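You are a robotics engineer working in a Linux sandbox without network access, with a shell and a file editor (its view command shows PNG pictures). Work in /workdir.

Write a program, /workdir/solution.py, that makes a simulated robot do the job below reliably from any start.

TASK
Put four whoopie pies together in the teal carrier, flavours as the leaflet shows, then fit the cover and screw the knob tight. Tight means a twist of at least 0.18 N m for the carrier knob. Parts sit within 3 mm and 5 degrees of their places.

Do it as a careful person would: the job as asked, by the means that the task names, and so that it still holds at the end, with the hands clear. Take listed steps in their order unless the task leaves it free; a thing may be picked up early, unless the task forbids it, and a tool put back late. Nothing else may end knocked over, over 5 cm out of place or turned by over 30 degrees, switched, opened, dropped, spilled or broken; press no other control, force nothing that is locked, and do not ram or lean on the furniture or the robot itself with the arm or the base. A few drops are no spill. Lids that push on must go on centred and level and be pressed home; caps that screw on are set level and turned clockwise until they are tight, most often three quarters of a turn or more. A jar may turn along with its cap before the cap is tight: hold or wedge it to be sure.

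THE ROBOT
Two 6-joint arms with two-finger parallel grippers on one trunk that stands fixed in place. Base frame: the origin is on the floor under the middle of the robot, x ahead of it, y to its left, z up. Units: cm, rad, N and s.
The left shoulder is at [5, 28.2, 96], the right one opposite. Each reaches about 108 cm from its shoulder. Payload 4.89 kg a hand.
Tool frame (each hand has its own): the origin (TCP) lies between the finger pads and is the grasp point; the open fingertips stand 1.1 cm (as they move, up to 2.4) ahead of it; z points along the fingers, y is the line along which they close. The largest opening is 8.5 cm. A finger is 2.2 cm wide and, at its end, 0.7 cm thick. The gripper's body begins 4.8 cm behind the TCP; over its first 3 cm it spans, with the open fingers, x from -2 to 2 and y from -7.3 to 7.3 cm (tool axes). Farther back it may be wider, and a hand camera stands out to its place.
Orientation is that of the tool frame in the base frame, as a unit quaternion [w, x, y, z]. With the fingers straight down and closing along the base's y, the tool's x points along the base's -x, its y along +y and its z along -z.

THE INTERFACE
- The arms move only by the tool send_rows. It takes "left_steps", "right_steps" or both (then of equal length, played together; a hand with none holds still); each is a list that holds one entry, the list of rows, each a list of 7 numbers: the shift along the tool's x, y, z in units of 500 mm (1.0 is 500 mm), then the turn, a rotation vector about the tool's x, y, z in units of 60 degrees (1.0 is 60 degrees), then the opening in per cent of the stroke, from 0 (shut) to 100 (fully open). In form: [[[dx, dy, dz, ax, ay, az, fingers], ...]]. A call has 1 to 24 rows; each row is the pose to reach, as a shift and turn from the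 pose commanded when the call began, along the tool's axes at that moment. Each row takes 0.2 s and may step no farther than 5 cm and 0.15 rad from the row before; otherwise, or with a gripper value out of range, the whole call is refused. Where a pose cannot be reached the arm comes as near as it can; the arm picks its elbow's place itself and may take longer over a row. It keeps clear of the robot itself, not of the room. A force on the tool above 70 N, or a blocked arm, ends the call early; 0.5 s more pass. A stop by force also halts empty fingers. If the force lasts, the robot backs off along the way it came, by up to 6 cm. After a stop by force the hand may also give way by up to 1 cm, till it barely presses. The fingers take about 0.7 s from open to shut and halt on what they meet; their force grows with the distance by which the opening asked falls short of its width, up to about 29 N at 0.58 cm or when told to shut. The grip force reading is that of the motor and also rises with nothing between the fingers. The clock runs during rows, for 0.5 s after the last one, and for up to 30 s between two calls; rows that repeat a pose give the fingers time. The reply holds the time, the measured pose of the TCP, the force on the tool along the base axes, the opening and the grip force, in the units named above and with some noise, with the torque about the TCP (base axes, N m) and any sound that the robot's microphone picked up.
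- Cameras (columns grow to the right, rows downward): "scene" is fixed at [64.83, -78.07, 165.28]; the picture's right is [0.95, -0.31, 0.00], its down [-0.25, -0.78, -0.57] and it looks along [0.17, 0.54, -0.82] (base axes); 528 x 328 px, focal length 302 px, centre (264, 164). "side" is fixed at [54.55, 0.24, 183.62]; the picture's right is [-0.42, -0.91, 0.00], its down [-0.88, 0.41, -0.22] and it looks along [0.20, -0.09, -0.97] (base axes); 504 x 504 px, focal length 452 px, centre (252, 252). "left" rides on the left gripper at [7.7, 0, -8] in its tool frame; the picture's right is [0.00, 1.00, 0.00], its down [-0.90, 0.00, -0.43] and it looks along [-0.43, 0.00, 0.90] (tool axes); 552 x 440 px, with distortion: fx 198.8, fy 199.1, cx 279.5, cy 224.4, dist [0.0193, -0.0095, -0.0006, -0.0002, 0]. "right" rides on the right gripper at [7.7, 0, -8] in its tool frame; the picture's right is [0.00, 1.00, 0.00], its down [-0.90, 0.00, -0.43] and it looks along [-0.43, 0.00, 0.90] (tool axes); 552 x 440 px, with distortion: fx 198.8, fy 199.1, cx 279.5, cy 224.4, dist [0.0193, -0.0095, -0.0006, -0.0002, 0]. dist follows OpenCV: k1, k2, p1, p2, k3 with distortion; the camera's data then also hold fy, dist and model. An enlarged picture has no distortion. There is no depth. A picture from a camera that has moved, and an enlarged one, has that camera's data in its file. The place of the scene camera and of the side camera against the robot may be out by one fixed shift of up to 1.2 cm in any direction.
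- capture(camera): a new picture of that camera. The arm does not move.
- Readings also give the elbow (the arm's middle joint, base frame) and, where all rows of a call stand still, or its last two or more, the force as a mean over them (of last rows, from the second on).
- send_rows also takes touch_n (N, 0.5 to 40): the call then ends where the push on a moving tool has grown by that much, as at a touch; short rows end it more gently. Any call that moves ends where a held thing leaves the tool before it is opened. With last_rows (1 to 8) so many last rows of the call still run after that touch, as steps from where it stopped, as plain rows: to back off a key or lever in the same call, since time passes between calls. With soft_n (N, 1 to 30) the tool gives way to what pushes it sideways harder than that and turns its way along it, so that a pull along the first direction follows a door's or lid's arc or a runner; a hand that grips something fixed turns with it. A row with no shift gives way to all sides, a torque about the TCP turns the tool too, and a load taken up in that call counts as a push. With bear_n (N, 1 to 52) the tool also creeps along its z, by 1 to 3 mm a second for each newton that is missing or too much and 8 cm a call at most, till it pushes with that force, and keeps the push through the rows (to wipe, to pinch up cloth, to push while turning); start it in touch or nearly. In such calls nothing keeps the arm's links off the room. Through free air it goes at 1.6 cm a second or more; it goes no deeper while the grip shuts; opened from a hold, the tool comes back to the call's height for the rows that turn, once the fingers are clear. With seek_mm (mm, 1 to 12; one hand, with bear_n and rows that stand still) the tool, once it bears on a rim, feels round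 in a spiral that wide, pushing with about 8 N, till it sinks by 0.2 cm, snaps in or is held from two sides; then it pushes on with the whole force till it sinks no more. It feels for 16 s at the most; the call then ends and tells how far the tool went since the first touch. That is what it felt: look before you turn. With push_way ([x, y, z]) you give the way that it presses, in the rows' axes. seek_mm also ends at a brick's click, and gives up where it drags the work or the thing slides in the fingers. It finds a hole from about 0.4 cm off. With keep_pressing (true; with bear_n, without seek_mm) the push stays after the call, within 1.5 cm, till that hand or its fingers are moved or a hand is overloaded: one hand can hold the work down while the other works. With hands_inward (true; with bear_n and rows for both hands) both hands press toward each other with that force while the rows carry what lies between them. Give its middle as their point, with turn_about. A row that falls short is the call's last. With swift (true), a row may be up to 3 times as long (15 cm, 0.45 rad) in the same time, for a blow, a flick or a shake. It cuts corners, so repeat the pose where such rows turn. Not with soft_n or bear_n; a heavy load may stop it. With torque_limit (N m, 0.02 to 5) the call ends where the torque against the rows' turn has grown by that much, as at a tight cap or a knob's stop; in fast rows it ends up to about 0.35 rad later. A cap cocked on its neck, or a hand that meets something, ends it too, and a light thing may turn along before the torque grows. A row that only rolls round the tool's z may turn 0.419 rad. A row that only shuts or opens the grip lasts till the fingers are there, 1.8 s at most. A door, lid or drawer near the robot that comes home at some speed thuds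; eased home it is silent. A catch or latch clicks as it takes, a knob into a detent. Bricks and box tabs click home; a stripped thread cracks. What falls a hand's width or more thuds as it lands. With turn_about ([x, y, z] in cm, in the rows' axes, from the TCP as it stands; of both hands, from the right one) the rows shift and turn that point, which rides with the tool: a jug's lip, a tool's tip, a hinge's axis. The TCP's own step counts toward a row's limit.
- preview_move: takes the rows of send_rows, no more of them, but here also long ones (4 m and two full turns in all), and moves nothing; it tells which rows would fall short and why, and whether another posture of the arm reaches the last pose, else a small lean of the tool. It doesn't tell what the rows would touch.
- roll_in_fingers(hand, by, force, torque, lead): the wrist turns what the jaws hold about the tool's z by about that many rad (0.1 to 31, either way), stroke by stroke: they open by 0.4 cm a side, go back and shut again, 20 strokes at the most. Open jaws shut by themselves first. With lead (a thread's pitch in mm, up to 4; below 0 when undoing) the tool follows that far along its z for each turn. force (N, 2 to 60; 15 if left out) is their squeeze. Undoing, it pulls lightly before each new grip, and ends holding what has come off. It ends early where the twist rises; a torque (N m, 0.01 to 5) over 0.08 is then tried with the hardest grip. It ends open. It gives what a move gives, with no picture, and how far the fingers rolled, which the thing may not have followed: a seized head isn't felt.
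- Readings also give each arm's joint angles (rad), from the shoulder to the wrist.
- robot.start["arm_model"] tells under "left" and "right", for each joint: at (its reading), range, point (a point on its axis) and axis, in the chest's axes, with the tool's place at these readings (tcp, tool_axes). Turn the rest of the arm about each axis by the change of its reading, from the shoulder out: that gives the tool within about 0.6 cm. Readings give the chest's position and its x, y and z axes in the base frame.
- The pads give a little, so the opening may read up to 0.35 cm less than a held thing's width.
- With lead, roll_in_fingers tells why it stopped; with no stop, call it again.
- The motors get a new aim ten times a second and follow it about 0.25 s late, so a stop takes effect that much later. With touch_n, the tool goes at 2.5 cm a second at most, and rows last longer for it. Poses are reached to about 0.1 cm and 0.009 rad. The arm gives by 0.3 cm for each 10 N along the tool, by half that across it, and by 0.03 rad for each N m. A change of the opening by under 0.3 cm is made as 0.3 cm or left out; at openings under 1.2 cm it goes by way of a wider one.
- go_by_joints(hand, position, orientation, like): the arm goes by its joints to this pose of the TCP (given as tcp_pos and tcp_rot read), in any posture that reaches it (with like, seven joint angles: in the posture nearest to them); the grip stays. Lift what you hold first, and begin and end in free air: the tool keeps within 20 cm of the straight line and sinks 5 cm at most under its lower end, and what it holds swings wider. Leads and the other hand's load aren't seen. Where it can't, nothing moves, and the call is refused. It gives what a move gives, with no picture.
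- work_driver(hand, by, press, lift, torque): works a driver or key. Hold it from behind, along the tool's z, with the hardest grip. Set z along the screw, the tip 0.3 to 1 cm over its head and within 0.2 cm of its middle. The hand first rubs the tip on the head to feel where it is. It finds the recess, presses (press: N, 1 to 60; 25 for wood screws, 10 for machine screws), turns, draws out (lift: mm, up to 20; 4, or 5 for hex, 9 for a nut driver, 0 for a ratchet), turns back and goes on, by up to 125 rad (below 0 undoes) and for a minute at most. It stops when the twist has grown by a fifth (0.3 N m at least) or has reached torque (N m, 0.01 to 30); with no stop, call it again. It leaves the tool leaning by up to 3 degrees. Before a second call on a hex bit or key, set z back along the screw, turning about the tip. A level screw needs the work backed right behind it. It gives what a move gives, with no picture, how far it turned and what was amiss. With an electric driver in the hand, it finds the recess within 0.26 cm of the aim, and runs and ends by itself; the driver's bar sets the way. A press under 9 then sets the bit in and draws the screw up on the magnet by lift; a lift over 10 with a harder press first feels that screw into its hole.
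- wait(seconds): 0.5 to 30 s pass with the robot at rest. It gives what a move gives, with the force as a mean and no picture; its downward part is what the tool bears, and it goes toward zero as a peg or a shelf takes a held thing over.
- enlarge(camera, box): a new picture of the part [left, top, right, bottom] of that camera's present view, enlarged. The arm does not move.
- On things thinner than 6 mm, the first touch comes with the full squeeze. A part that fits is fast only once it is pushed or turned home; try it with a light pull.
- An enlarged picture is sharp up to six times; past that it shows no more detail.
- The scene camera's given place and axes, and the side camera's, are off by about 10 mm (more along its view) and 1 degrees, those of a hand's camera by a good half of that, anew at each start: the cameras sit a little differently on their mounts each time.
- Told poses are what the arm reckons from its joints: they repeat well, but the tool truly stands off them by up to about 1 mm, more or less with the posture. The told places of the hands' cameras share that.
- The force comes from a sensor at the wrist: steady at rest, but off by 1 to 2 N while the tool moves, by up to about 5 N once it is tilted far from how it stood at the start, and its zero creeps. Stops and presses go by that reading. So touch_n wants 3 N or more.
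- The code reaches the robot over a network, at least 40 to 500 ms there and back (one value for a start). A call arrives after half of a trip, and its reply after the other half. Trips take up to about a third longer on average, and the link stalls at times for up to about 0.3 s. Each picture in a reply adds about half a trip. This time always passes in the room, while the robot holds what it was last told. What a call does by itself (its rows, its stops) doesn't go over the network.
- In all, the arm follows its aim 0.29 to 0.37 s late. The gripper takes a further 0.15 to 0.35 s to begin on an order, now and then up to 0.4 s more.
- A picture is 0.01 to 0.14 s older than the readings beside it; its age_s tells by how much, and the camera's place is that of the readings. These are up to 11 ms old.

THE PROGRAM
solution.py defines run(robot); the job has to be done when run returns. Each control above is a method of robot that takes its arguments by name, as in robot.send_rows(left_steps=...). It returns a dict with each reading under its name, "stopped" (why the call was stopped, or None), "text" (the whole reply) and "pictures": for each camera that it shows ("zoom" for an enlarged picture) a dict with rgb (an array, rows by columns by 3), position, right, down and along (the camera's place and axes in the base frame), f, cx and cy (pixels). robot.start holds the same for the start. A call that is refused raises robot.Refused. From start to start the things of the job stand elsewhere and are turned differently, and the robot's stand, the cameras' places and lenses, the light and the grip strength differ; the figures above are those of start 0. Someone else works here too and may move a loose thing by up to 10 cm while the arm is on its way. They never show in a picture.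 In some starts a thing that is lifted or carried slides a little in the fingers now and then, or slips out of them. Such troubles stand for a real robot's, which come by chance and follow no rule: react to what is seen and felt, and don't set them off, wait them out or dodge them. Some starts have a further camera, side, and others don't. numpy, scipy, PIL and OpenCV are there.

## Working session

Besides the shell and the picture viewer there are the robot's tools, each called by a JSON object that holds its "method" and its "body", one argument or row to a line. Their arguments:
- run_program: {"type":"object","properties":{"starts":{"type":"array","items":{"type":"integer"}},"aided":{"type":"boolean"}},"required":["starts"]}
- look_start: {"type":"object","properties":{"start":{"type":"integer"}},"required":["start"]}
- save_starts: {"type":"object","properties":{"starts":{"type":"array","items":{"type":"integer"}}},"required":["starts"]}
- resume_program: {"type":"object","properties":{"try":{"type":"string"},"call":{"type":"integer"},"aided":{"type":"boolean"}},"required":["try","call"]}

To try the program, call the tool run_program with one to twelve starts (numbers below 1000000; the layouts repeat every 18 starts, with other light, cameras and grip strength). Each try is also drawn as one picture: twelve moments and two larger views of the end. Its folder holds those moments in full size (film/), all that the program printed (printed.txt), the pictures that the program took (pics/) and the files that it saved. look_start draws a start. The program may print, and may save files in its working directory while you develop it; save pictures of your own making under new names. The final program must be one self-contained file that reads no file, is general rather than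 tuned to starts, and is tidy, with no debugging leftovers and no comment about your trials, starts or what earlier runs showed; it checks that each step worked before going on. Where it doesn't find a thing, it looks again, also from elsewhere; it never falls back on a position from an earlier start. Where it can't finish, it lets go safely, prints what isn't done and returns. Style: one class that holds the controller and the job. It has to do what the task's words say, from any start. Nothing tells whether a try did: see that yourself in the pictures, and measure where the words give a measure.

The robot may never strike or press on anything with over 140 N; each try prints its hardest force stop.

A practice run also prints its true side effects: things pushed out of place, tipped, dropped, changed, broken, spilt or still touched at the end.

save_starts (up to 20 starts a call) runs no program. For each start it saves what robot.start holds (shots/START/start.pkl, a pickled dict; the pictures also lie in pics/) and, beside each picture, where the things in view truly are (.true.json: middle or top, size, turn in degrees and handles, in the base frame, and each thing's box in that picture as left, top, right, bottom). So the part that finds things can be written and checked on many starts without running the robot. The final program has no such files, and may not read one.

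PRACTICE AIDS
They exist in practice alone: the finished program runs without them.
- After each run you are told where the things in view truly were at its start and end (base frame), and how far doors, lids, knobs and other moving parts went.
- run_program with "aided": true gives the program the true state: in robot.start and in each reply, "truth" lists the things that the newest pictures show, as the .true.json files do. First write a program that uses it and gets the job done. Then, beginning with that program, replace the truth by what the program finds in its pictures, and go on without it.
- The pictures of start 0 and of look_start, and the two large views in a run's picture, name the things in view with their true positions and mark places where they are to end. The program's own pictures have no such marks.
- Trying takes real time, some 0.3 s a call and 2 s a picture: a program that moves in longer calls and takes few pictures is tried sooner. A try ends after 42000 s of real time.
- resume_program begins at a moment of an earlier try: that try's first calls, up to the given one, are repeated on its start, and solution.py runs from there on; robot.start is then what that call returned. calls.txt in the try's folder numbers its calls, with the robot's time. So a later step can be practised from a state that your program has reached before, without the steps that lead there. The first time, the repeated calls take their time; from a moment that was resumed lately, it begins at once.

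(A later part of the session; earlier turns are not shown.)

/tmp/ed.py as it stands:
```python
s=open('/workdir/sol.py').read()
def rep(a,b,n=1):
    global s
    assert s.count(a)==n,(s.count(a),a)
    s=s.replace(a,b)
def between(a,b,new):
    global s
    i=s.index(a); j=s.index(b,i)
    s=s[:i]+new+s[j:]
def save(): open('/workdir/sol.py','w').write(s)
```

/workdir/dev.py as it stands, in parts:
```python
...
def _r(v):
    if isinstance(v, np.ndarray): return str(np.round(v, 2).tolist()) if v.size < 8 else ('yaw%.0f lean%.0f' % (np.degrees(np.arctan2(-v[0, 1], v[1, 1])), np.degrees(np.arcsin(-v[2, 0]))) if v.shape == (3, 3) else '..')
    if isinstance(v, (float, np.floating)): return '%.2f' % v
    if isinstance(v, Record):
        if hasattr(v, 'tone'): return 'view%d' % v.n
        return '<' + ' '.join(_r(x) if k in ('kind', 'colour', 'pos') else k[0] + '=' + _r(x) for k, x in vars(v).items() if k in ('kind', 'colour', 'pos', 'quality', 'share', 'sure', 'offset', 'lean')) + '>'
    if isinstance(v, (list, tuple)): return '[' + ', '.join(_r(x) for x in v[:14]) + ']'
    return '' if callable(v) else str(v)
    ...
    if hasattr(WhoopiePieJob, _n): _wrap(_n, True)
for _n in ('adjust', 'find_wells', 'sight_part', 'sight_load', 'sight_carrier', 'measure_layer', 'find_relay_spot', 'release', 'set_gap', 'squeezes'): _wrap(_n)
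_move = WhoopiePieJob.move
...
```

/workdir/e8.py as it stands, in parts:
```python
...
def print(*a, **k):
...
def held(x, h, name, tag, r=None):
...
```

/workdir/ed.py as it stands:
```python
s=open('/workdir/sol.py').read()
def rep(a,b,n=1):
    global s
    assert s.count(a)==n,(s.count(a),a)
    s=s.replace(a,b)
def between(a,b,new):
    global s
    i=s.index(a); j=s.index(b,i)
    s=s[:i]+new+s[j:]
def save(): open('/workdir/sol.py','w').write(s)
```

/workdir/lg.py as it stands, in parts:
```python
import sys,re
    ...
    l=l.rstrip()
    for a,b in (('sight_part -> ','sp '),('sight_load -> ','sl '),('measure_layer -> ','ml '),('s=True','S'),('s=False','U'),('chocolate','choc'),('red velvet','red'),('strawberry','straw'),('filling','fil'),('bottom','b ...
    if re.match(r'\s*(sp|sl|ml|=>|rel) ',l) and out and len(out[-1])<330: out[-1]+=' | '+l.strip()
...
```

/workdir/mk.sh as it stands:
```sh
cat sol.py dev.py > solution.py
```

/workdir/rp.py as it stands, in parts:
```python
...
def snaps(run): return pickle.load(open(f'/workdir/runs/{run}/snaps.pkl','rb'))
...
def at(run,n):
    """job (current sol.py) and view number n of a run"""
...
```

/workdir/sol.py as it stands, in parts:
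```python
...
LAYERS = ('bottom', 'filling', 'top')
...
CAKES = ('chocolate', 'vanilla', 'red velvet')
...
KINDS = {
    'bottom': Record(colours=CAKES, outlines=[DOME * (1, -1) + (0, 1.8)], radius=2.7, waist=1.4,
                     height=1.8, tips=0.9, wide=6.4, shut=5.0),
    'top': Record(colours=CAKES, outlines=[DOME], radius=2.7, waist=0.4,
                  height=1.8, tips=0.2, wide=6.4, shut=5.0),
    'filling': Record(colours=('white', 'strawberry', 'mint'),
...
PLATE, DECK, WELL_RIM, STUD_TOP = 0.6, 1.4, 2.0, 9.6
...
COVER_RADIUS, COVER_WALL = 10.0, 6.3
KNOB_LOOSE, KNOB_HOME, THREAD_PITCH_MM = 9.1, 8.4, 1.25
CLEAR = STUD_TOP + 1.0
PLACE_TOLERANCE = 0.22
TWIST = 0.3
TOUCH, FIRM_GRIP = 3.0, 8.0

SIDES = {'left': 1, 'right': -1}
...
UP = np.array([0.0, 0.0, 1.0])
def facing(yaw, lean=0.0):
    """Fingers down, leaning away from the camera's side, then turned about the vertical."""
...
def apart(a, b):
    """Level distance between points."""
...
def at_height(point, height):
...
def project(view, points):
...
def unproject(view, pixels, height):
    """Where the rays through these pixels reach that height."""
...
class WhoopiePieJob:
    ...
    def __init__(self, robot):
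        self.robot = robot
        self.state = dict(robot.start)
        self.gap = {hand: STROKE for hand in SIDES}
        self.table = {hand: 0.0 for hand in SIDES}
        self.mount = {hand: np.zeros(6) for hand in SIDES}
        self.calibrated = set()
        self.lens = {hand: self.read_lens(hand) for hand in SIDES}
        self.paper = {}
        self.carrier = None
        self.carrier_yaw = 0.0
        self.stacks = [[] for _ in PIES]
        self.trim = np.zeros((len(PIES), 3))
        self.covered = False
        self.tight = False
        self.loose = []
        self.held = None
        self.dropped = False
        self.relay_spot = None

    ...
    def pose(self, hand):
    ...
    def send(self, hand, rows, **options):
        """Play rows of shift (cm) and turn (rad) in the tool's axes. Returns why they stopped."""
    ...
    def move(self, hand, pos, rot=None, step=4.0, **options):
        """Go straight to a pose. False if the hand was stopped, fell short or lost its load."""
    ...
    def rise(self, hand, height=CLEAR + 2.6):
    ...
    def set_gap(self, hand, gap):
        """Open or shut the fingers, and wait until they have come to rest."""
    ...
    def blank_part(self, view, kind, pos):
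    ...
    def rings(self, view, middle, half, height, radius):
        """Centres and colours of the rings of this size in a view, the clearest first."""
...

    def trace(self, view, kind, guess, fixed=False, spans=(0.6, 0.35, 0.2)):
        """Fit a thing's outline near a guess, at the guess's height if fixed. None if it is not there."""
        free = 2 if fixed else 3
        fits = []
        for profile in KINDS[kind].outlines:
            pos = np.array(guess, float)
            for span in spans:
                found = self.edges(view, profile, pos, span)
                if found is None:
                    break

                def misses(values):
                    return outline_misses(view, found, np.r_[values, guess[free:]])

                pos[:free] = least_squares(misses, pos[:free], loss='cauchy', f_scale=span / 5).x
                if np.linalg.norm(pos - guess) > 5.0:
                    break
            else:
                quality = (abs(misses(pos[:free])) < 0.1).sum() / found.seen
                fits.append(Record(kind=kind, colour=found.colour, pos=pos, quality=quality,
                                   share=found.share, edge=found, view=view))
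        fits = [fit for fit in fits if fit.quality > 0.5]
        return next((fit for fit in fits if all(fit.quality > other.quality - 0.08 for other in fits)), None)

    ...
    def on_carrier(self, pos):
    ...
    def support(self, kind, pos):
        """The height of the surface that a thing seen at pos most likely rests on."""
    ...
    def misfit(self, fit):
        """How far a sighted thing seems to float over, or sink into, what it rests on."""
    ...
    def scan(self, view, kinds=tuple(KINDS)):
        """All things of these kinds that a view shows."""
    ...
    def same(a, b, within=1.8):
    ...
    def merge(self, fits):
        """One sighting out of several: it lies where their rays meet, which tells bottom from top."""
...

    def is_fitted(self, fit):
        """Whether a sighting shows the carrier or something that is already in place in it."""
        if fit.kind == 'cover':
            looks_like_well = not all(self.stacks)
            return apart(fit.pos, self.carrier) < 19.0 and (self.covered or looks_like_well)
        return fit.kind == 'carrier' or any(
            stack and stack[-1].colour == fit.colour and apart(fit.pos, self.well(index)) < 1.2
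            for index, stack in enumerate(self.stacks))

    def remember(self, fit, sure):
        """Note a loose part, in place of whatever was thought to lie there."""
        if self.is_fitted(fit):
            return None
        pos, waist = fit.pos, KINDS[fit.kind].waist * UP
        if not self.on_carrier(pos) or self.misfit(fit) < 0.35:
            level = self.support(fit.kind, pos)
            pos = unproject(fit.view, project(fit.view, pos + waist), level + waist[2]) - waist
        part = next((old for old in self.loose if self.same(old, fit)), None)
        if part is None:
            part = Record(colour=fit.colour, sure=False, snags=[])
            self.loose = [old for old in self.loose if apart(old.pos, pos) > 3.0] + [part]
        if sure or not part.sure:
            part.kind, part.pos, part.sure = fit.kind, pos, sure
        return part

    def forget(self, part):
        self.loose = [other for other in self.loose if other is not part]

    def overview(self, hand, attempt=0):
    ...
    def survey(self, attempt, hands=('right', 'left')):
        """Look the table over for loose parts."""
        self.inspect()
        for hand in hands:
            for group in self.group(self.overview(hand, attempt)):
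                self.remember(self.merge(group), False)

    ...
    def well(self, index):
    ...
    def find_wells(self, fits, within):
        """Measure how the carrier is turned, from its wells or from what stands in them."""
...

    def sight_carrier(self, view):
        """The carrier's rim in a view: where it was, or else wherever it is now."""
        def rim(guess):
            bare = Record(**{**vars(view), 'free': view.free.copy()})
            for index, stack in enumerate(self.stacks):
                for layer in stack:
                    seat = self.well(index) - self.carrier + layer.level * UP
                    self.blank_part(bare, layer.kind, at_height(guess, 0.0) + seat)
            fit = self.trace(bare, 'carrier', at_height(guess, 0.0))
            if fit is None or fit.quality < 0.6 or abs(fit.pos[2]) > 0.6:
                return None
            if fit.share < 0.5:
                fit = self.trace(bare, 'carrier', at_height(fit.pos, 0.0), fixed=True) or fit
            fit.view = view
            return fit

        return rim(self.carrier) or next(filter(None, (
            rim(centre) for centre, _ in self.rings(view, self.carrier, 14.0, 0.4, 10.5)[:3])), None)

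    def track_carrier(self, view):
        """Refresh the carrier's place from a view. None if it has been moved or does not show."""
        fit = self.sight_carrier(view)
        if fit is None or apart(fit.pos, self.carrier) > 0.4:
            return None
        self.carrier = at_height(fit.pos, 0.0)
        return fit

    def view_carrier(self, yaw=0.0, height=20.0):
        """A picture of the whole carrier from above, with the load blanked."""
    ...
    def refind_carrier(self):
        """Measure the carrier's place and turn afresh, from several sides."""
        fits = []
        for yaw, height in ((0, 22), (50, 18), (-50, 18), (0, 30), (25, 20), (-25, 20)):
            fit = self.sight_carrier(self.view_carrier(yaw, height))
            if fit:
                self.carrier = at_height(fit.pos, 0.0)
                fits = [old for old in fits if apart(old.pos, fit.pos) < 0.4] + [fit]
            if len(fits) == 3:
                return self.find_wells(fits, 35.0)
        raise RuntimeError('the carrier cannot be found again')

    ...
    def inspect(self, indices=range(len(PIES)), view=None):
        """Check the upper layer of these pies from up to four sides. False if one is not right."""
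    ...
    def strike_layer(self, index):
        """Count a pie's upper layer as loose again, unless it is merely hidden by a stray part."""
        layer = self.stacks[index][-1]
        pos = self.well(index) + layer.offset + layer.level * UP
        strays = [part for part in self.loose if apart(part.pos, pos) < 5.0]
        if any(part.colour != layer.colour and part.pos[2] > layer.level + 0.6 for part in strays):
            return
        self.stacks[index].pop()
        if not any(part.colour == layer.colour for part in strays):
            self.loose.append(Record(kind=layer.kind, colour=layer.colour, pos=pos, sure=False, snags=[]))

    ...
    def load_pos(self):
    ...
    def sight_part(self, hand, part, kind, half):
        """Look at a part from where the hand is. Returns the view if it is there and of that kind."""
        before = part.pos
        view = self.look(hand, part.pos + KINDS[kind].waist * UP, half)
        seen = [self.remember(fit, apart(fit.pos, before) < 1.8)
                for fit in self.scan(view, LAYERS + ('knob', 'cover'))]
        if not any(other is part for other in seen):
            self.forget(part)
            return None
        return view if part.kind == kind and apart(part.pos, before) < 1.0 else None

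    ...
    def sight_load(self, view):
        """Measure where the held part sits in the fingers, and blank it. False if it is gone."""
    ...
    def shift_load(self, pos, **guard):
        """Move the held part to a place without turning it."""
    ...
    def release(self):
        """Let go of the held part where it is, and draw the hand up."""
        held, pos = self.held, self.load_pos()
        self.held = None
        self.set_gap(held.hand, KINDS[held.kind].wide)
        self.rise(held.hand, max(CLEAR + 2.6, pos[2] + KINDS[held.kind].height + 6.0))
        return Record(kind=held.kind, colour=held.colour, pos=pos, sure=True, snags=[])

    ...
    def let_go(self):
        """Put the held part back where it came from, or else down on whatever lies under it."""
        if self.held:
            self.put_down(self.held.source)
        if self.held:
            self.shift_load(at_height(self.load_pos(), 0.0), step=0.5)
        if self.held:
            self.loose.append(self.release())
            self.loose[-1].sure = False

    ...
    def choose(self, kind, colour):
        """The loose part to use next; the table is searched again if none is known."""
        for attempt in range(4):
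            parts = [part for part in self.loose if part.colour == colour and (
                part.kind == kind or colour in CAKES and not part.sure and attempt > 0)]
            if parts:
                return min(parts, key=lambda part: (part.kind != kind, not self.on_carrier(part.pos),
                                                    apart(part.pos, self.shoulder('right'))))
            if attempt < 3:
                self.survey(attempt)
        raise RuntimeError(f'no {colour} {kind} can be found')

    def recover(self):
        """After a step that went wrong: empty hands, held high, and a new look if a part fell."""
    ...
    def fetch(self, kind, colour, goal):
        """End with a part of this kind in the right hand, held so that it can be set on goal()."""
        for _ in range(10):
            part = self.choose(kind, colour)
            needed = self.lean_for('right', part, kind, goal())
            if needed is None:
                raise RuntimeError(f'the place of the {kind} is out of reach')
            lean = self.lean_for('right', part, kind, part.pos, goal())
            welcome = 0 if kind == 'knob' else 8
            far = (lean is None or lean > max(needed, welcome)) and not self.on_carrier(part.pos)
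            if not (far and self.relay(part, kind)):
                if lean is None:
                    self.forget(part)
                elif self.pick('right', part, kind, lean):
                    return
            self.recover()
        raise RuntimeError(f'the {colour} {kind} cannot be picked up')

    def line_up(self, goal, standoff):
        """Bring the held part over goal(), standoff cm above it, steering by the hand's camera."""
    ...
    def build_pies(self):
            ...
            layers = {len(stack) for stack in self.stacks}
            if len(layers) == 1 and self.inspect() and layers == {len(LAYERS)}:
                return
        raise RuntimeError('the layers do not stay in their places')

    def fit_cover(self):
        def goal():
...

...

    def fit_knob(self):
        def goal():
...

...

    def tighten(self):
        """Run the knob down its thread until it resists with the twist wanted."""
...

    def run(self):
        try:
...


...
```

```bash
cd /workdir && cat e7.py | head -40; cat runs/010*/printed.txt | cut -c1-260 | tail -30; grep -n "knob" runs/018_start7/*.txt runs/018_start7/*.json 2>/dev/null | grep -v log.txt | head; ls runs/018_start7
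```

```text
def run(robot):
    x = X(robot); h = 'right'
    x.took(robot.wait(seconds=0.5)); x.cmd[h] = x.pose(h); x.gap[h] = 0
    def rep(tag):
        k = x.things('knob')[0]; c = x.things('pie carrier')[0]; l = x.last
        print(tag, l['right_tcp_pos'][2], 'j6', l['right_joint angles'][6], 'gf', l['right_grip_force'], 'Fz', l['right_ft_force'][2], 'Tz', l['right_torque'][2], '| knob', k['centre'][2], k['yaw'], 'car', c['yaw'], r['stopped'], [(a, r[a]) for a in r if 'sound' in a or 'hear' in a])
    r = x.move(h, gap=0, hold=3); rep('grip')
    for i in range(8):
        r = x.took(robot.send_rows(right_steps=[[[0, 0, 0, 0, 0, -0.02 * k, 0] for k in range(1, 9)]], bear_n=4)); rep('back')
    for i in range(24):
        r = x.took(robot.send_rows(right_steps=[[[0, 0, 0, 0, 0, 0.02 * k, 0] for k in range(1, 9)]], bear_n=20)); rep('turn')
back 86.67 j6 0.157 gf 33.1 Fz 4.2 Tz -0.03 | knob 83.9 -74.0 car -87.0 None []
back 86.67 j6 -0.016 gf 32.7 Fz 4.7 Tz -0.04 | knob 83.9 -64.0 car -87.0 None []
back 86.68 j6 -0.185 gf 33.0 Fz 4.6 Tz -0.04 | knob 83.9 -55.0 car -87.0 None []
back 86.68 j6 -0.349 gf 33.3 Fz 4.3 Tz -0.04 | knob 83.9 -45.0 car -87.0 None []
back 86.68 j6 -0.513 gf 32.6 Fz 4.5 Tz -0.05 | knob 83.9 -36.0 car -87.0 None []
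back 86.68 j6 -0.681 gf 33.0 Fz 2.4 Tz -0.04 | knob 83.9 -26.0 car -87.0 None []
turn 86.68 j6 -0.517 gf 32.7 Fz 20.3 Tz 0.02 | knob 83.9 -36.0 car -87.0 None []
turn 86.67 j6 -0.353 gf 33.0 Fz 20.3 Tz 0.04 | knob 83.9 -45.0 car -87.0 None []
turn 86.67 j6 -0.187 gf 33.1 Fz 21.4 Tz 0.03 | knob 83.9 -55.0 car -87.0 None []
turn 86.66 j6 -0.019 gf 33.1 Fz 21.3 Tz 0.02 | knob 83.9 -64.0 car -87.0 None []
turn 86.66 j6 0.152 gf 33.4 Fz 18.6 Tz 0.03 | knob 83.9 -74.0 car -87.0 None []
turn 86.66 j6 0.318 gf 32.6 Fz 20.3 Tz 0.05 | knob 83.9 -84.0 car -87.0 None []
turn 86.65 j6 0.476 gf 32.4 Fz 20.0 Tz 0.21 | knob 83.9 -93.0 car -87.0 None []
turn 86.63 j6 0.644 gf 32.8 Fz 20.5 Tz 0.37 | knob 83.9 -101.0 car -87.0 None []
turn 86.59 j6 0.801 gf 32.8 Fz 20.1 Tz 0.55 | knob 83.9 -109.0 car -87.0 None []
turn 86.56 j6 0.967 gf 32.9 Fz 20.1 Tz 0.77 | knob 83.9 -116.0 car -88.0 None []
turn 86.47 j6 1.133 gf 33.0 Fz 19.8 Tz 0.69 | knob 83.9 -121.0 car -88.0 None []
turn 86.33 j6 1.309 gf 32.7 Fz 18.4 Tz 0.36 | knob 83.9 -122.0 car -88.0 None []
turn 86.16 j6 1.487 gf 32.7 Fz 20.3 Tz 0.27 | knob 83.9 -122.0 car -88.0 None []
turn 85.95 j6 1.637 gf 32.7 Fz 18.8 Tz 0.62 | knob 83.9 -122.0 car -88.0 None []
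turn 85.78 j6 1.812 gf 32.4 Fz 18.4 Tz 0.49 | knob 83.9 -123.0 car -88.0 None []
turn 85.61 j6 1.986 gf 33.5 Fz 18.2 Tz 0.22 | knob 83.9 -123.0 car -88.0 None []
turn 85.46 j6 2.136 gf 32.7 Fz 18.0 Tz 0.74 | knob 83.9 -123.0 car -88.0 None []
turn 85.27 j6 2.314 gf 32.7 Fz 18.9 Tz 0.53 | knob 83.9 -124.0 car -88.0 None []
turn 85.1 j6 2.489 gf 32.8 Fz 17.4 Tz 0.36 | knob 83.9 -124.0 car -88.0 None []
turn 84.97 j6 2.648 gf 32.9 Fz 18.0 Tz 0.6 | knob 83.9 -124.0 car -88.0 None []
turn 84.81 j6 2.817 gf 32.5 Fz 17.0 Tz 0.57 | knob 83.9 -125.0 car -88.0 None []
turn 84.71 j6 2.981 gf 32.2 Fz 20.3 Tz 0.55 | knob 83.9 -125.0 car -88.0 None []
turn 84.71 j6 3.044 gf 33.0 Fz 20.5 Tz 0.49 | knob 83.9 -125.0 car -88.0 None []
turn 84.71 j6 3.047 gf 32.9 Fz 20.9 Tz 0.34 | knob 83.9 -125.0 car -88.0 None []
runs/018_start7/printed.txt:1:Done: four pies are in the carrier, the cover is on and the knob is tight.
calls.txt
film
film.png
log.txt
pics
printed.txt
snaps.pkl
solution.py
tape.pkl
```

```bash
cd /workdir && cp sol.py sol_v3.py && cat > q.py <<'EOF'
exec(open('/workdir/ed.py').read())

# 1. carrier rim
between("    def sight_carrier(self, view):", "    def track_carrier(self, view):", '''    def trace_rim(self, view, guess, close):
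        """Fit the carrier's rim near a guess. A close fit is not led astray by the cover's wall."""
        guess = at_height(guess, 0.0)
        bare = Record(**{**vars(view), 'free': view.free.copy()})
        for index, stack in enumerate(self.stacks):
            for layer in stack:
                self.blank_part(bare, layer.kind, self.well(index) - self.carrier + guess + layer.level * UP)
        first = self.trace(bare, 'carrier', guess, fixed=close, spans=CLOSE_SPANS if close else WIDE_SPANS)
        if first is None or first.quality < (0.65 if close else 0.6) or abs(first.pos[2]) > 0.6:
            return None
        # A short arc does not tell the rim's height.
        fit = self.trace(bare, 'carrier', at_height(first.pos, 0.0), first.share < 0.5, CLOSE_SPANS)
        fit = fit if fit and abs(fit.pos[2]) < 0.3 else first
        fit.view = view
        return fit

    def sight_carrier(self, view):
        """The carrier's rim in a view: where it was, or else wherever it is now."""
        fit = self.trace_rim(view, self.carrier, True) or self.trace_rim(view, self.carrier, False)
        for centre, _ in [] if fit else self.rings(view, self.carrier, 14.0, 0.4, 10.5)[:3]:
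            fit = fit or self.trace_rim(view, centre, True) or self.trace_rim(view, centre, False)
        return fit

''')
rep("spans=(0.6, 0.35, 0.2)):", "spans=WIDE_SPANS):")
rep("PLACE_TOLERANCE = 0.22\n", "PLACE_TOLERANCE = 0.22\nWIDE_SPANS, CLOSE_SPANS = (0.6, 0.35, 0.2), (0.3, 0.2)\nGLIMPSED, SURVEYED, SURE = range(3)\n")
rep("""            if len(fits) == 3:
                return self.find_wells(fits, 35.0)
""", """            if len(fits) == 3:
                return None if self.built else self.find_wells(fits, 35.0)
""")
rep("        self.covered = False\n", "        self.built = False\n        self.covered = False\n")
rep("""            if len(layers) == 1 and self.inspect() and layers == {len(LAYERS)}:
                return
""", """            if len(layers) == 1 and self.inspect() and layers == {len(LAYERS)}:
                self.built = True
                return
""")

# 2. cover
between("    def fit_cover(self):", "    def fit_knob(self):", '''    def cover_is_on(self):
        """Whether the cover's hub is seen right over the carrier's middle."""
        for yaw in (0, 40, -40):
            view = self.view_carrier(yaw)
            if self.track_carrier(view) is None:
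                self.refind_carrier()
            hub = self.trace(view, 'cover', self.carrier + PLATE * UP, fixed=True)
            if hub and apart(hub.pos, self.carrier) < 0.4:
                return True
        return False

    def fit_cover(self):
        def goal():
            return self.carrier + PLATE * UP

        for _ in range(4):
            self.fetch('cover', 'teal', goal)
            if self.line_up(goal, COVER_WALL):
                self.shift_load(goal() - 0.3 * UP, step=0.3, force=6.0)
            if not self.held or abs(self.load_pos()[2] - PLATE) > 0.4:
                self.recover()
                continue
            part = self.release()
            self.covered = self.cover_is_on()
            if self.covered:
                return
            self.loose.append(part)
        raise RuntimeError('the cover does not go home')

''')

# 3. phantoms
between("    def is_fitted(self, fit):", "    def forget(self, part):", '''    def is_fitted(self, fit):
        """Whether a sighting shows the carrier or something that is already in place in it."""
        if fit.kind == 'cover':
            return apart(fit.pos, self.carrier) < 19.0 and (self.covered or not self.built)
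        if fit.kind == 'knob':
            return self.on_carrier(fit.pos) and not self.covered
        return fit.kind == 'carrier' or self.built and self.on_carrier(fit.pos) or any(
            layer.colour == fit.colour and apart(fit.pos, self.well(index)) < 1.2
            and (layer is stack[-1] or fit.pos[2] < layer.level + 1.5)
            for index, stack in enumerate(self.stacks) for layer in stack)

    def remember(self, fit, trust):
        """Note a loose part, in place of whatever was thought to lie there."""
        if self.is_fitted(fit):
            return None
        pos, waist = fit.pos, KINDS[fit.kind].waist * UP
        if not self.on_carrier(pos) or self.misfit(fit) < 0.35:
            level = self.support(fit.kind, pos)
            pos = unproject(fit.view, project(fit.view, pos + waist), level + waist[2]) - waist
        part = next((old for old in self.loose if self.same(old, fit)), None)
        if part is None:
            part = Record(colour=fit.colour, trust=trust, snags=[])
            self.loose = [old for old in self.loose if apart(old.pos, pos) > 3.0] + [part]
        if trust >= part.trust:
            part.kind, part.pos, part.trust = fit.kind, pos, trust
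        return part

''')
rep("self.remember(self.merge(group), False)", "self.remember(self.merge(group), SURVEYED)", 3)
rep("pos=pos, sure=False, snags=[]))", "pos=pos, trust=GLIMPSED, snags=[]))")
rep("pos=pos, sure=True, snags=[])", "pos=pos, trust=SURE, snags=[])")
rep("self.loose[-1].sure = False", "self.loose[-1].trust = GLIMPSED")
rep("colour in CAKES and not part.sure and attempt > 0", "colour in CAKES and part.trust < SURE and attempt > 0")
rep("""        seen = [self.remember(fit, apart(fit.pos, before) < 1.8)
                for fit in self.scan(view, LAYERS + ('knob', 'cover'))]
""", """        seen = []
        for fit in self.scan(view, LAYERS + ('knob', 'cover')):
            if fit.colour == part.colour and apart(fit.pos, before) < 1.8:
                seen.append(self.remember(fit, SURE))
            elif apart(fit.pos, self.carrier) > KINDS['carrier'].radius:
                self.remember(fit, GLIMPSED)
""")
rep("""            if needed is None:
                raise RuntimeError(f'the place of the {kind} is out of reach')
""", """            if needed is None:
                self.loose = [other for other in self.loose if not self.on_carrier(other.pos)]
                self.survey(attempt, ('right',))
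                continue
""")
rep("""        for _ in range(10):
            part = self.choose(kind, colour)
""", """        for attempt in range(10):
            part = self.choose(kind, colour)
""")
rep("raise RuntimeError(f'the {colour} {kind} cannot be picked up')", "raise RuntimeError(f'the {colour} {kind} cannot be brought to its place')")

# 4. knob
between("    def tighten(self):", "    def run(self):", '''    def twist(self):
        """One slow stroke on the knob, bearing down so that the carrier stays. Returns its twist."""
        self.move('right', self.pose('right')[0], facing(20))
        self.set_gap('right', 0.0)
        self.send('right', [np.zeros(6)] * 8, bear_n=BEARING)
        rest = self.state['right_torque'][2]
        self.send('right', np.outer(np.arange(1, 25), [0, 0, 0, 0, 0, 0.03]),
                  bear_n=BEARING, torque_limit=TWIST)
        twist = self.state['right_torque'][2] - rest
        self.set_gap('right', KINDS['knob'].wide)
        return twist

    def tighten(self):
        """Run the knob down its thread, then turn it until it resists with the twist wanted."""
        start = self.pose('right')[0][2]
        self.held = None
        for _ in range(4):
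            self.state.update(self.robot.roll_in_fingers(
                hand='right', by=31.0, force=25.0, torque=TWIST / 2, lead=THREAD_PITCH_MM))
            if 'twist' in (self.state['stopped'] or ''):
                break
        self.set_gap('right', KINDS['knob'].wide)
        self.tight = (start - self.pose('right')[0][2] > 0.3
                      and any(self.twist() > 0.8 * TWIST for _ in range(6)))
        self.rise('right', 20.0)
        if not self.tight:
            raise RuntimeError('the knob does not run down tight')

''')
rep("TWIST = 0.3\n", "TWIST, BEARING = 0.32, 15.0\n")
save()
EOF
python3 q.py && sed -i "s/'share', 'sure', 'offset'/'share', 'trust', 'offset'/; s/'squeezes'): _wrap/'squeezes', 'twist', 'cover_is_on'): _wrap/" dev.py && sed -i "s/('s=True','S'),('s=False','U')/('t=2','S'),('t=1','U'),('t=0','G')/" lg.py && grep -n "sure" sol.py | grep -v -i measure
cat > q.py <<'EOF'
from rp import *
import sol
for run,ns in (('018_start6',range(104,116)),('018_start2',range(108,118)),('018_start7',range(112,122))):
    for n in ns:
        if n not in snaps(run): continue
        j,v=at(run,n); j.built=True
        if v.who not in('line_up','view_carrier'): continue
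        if j.held: j.squeezes=lambda h:True; j.sight_load(v)
        f=j.sight_carrier(v)
        hub=None if j.held else j.trace(v,'cover',j.carrier+[0,0,.6],fixed=True)
        print(run,n,v.who,j.held and (j.held.kind,j.load_pos()[2].round(1)),f and ((f.pos-j.carrier).round(2),round(f.quality,2),round(f.share,2)),hub and ((hub.pos-j.carrier).round(2),hub.quality))
EOF
python3 q.py
```

```text
018_start6 105 view_carrier None (array([-0.04,  0.01,  0.01]), np.float64(1.0), np.float64(0.72)) None
018_start6 108 line_up ('cover', np.float64(10.7)) (array([0.03, 0.02, 0.04]), np.float64(1.0), np.float64(0.68)) None
018_start6 109 line_up ('cover', np.float64(3.9)) (array([-0.02,  0.01,  0.03]), np.float64(0.88), np.float64(0.57)) None
018_start6 110 view_carrier ('cover', np.float64(13.1)) (array([-0.03, -0.01,  0.06]), np.float64(1.0), np.float64(0.65)) None
018_start6 111 view_carrier ('cover', np.float64(11.6)) (array([-0.02, -0.01,  0.04]), np.float64(0.83), np.float64(0.62)) None
018_start6 112 view_carrier ('cover', np.float64(11.5)) (array([0.04, 0.03, 0.07]), np.float64(0.88), np.float64(0.7)) None
018_start6 113 line_up ('cover', np.float64(10.6)) (array([-0.01, -0.02,  0.03]), np.float64(1.0), np.float64(0.68)) None
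018_start6 114 line_up ('cover', np.float64(3.9)) (array([-0.01,  0.01,  0.02]), np.float64(0.91), np.float64(0.57)) None
018_start6 115 view_carrier ('cover', np.float64(13.1)) (array([-0.04,  0.01,  0.05]), np.float64(1.0), np.float64(0.64)) None
018_start2 110 line_up ('cover', np.float64(10.6)) (array([-0.03,  0.01,  0.05]), np.float64(1.0), np.float64(0.63)) None
018_start2 111 line_up ('cover', np.float64(3.9)) (array([ 0.03, -0.  ,  0.03]), np.float64(0.78), np.float64(0.52)) None
018_start2 112 view_carrier None (array([-0.03, -0.02,  0.07]), np.float64(0.95), np.float64(0.7)) (array([-0.05,  0.03,  0.6 ]), np.float64(1.0))
018_start2 115 line_up ('cover', np.float64(10.6)) (array([-0.02,  0.02,  0.05]), np.float64(1.0), np.float64(0.54)) None
018_start2 116 line_up ('cover', np.float64(3.9)) (array([0.01, 0.02, 0.  ]), np.float64(0.66), np.float64(0.47)) None
018_start2 117 view_carrier None (array([-0.02, -0.06,  0.07]), np.float64(0.83), np.float64(0.7)) (array([-0.01, -0.08,  0.6 ]), np.float64(1.0))
018_start7 112 line_up ('cover', np.float64(10.7)) (array([0.  , 0.01, 0.02]), np.float64(1.0), np.float64(0.69)) None
018_start7 113 line_up ('cover', np.float64(3.9)) (array([ 0.02,  0.03, -0.01]), np.float64(0.9), np.float64(0.57)) None
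018_start7 114 view_carrier None (array([-0.04, -0.03,  0.05]), np.float64(0.85), np.float64(0.75)) (array([-0.03,  0.04,  0.6 ]), np.float64(1.0))
018_start7 120 line_up ('knob', np.float64(12.0)) (array([-0.  , -0.01,  0.04]), np.float64(0.89), np.float64(0.66)) None
018_start7 121 line_up ('knob', np.float64(10.2)) (array([0.02, 0.  , 0.02]), np.float64(0.91), np.float64(0.63)) None
```

```bash
cd /workdir && sh mk.sh && python3 -c "import ast;ast.parse(open('solution.py').read())" && nproc
```

```text
2
```

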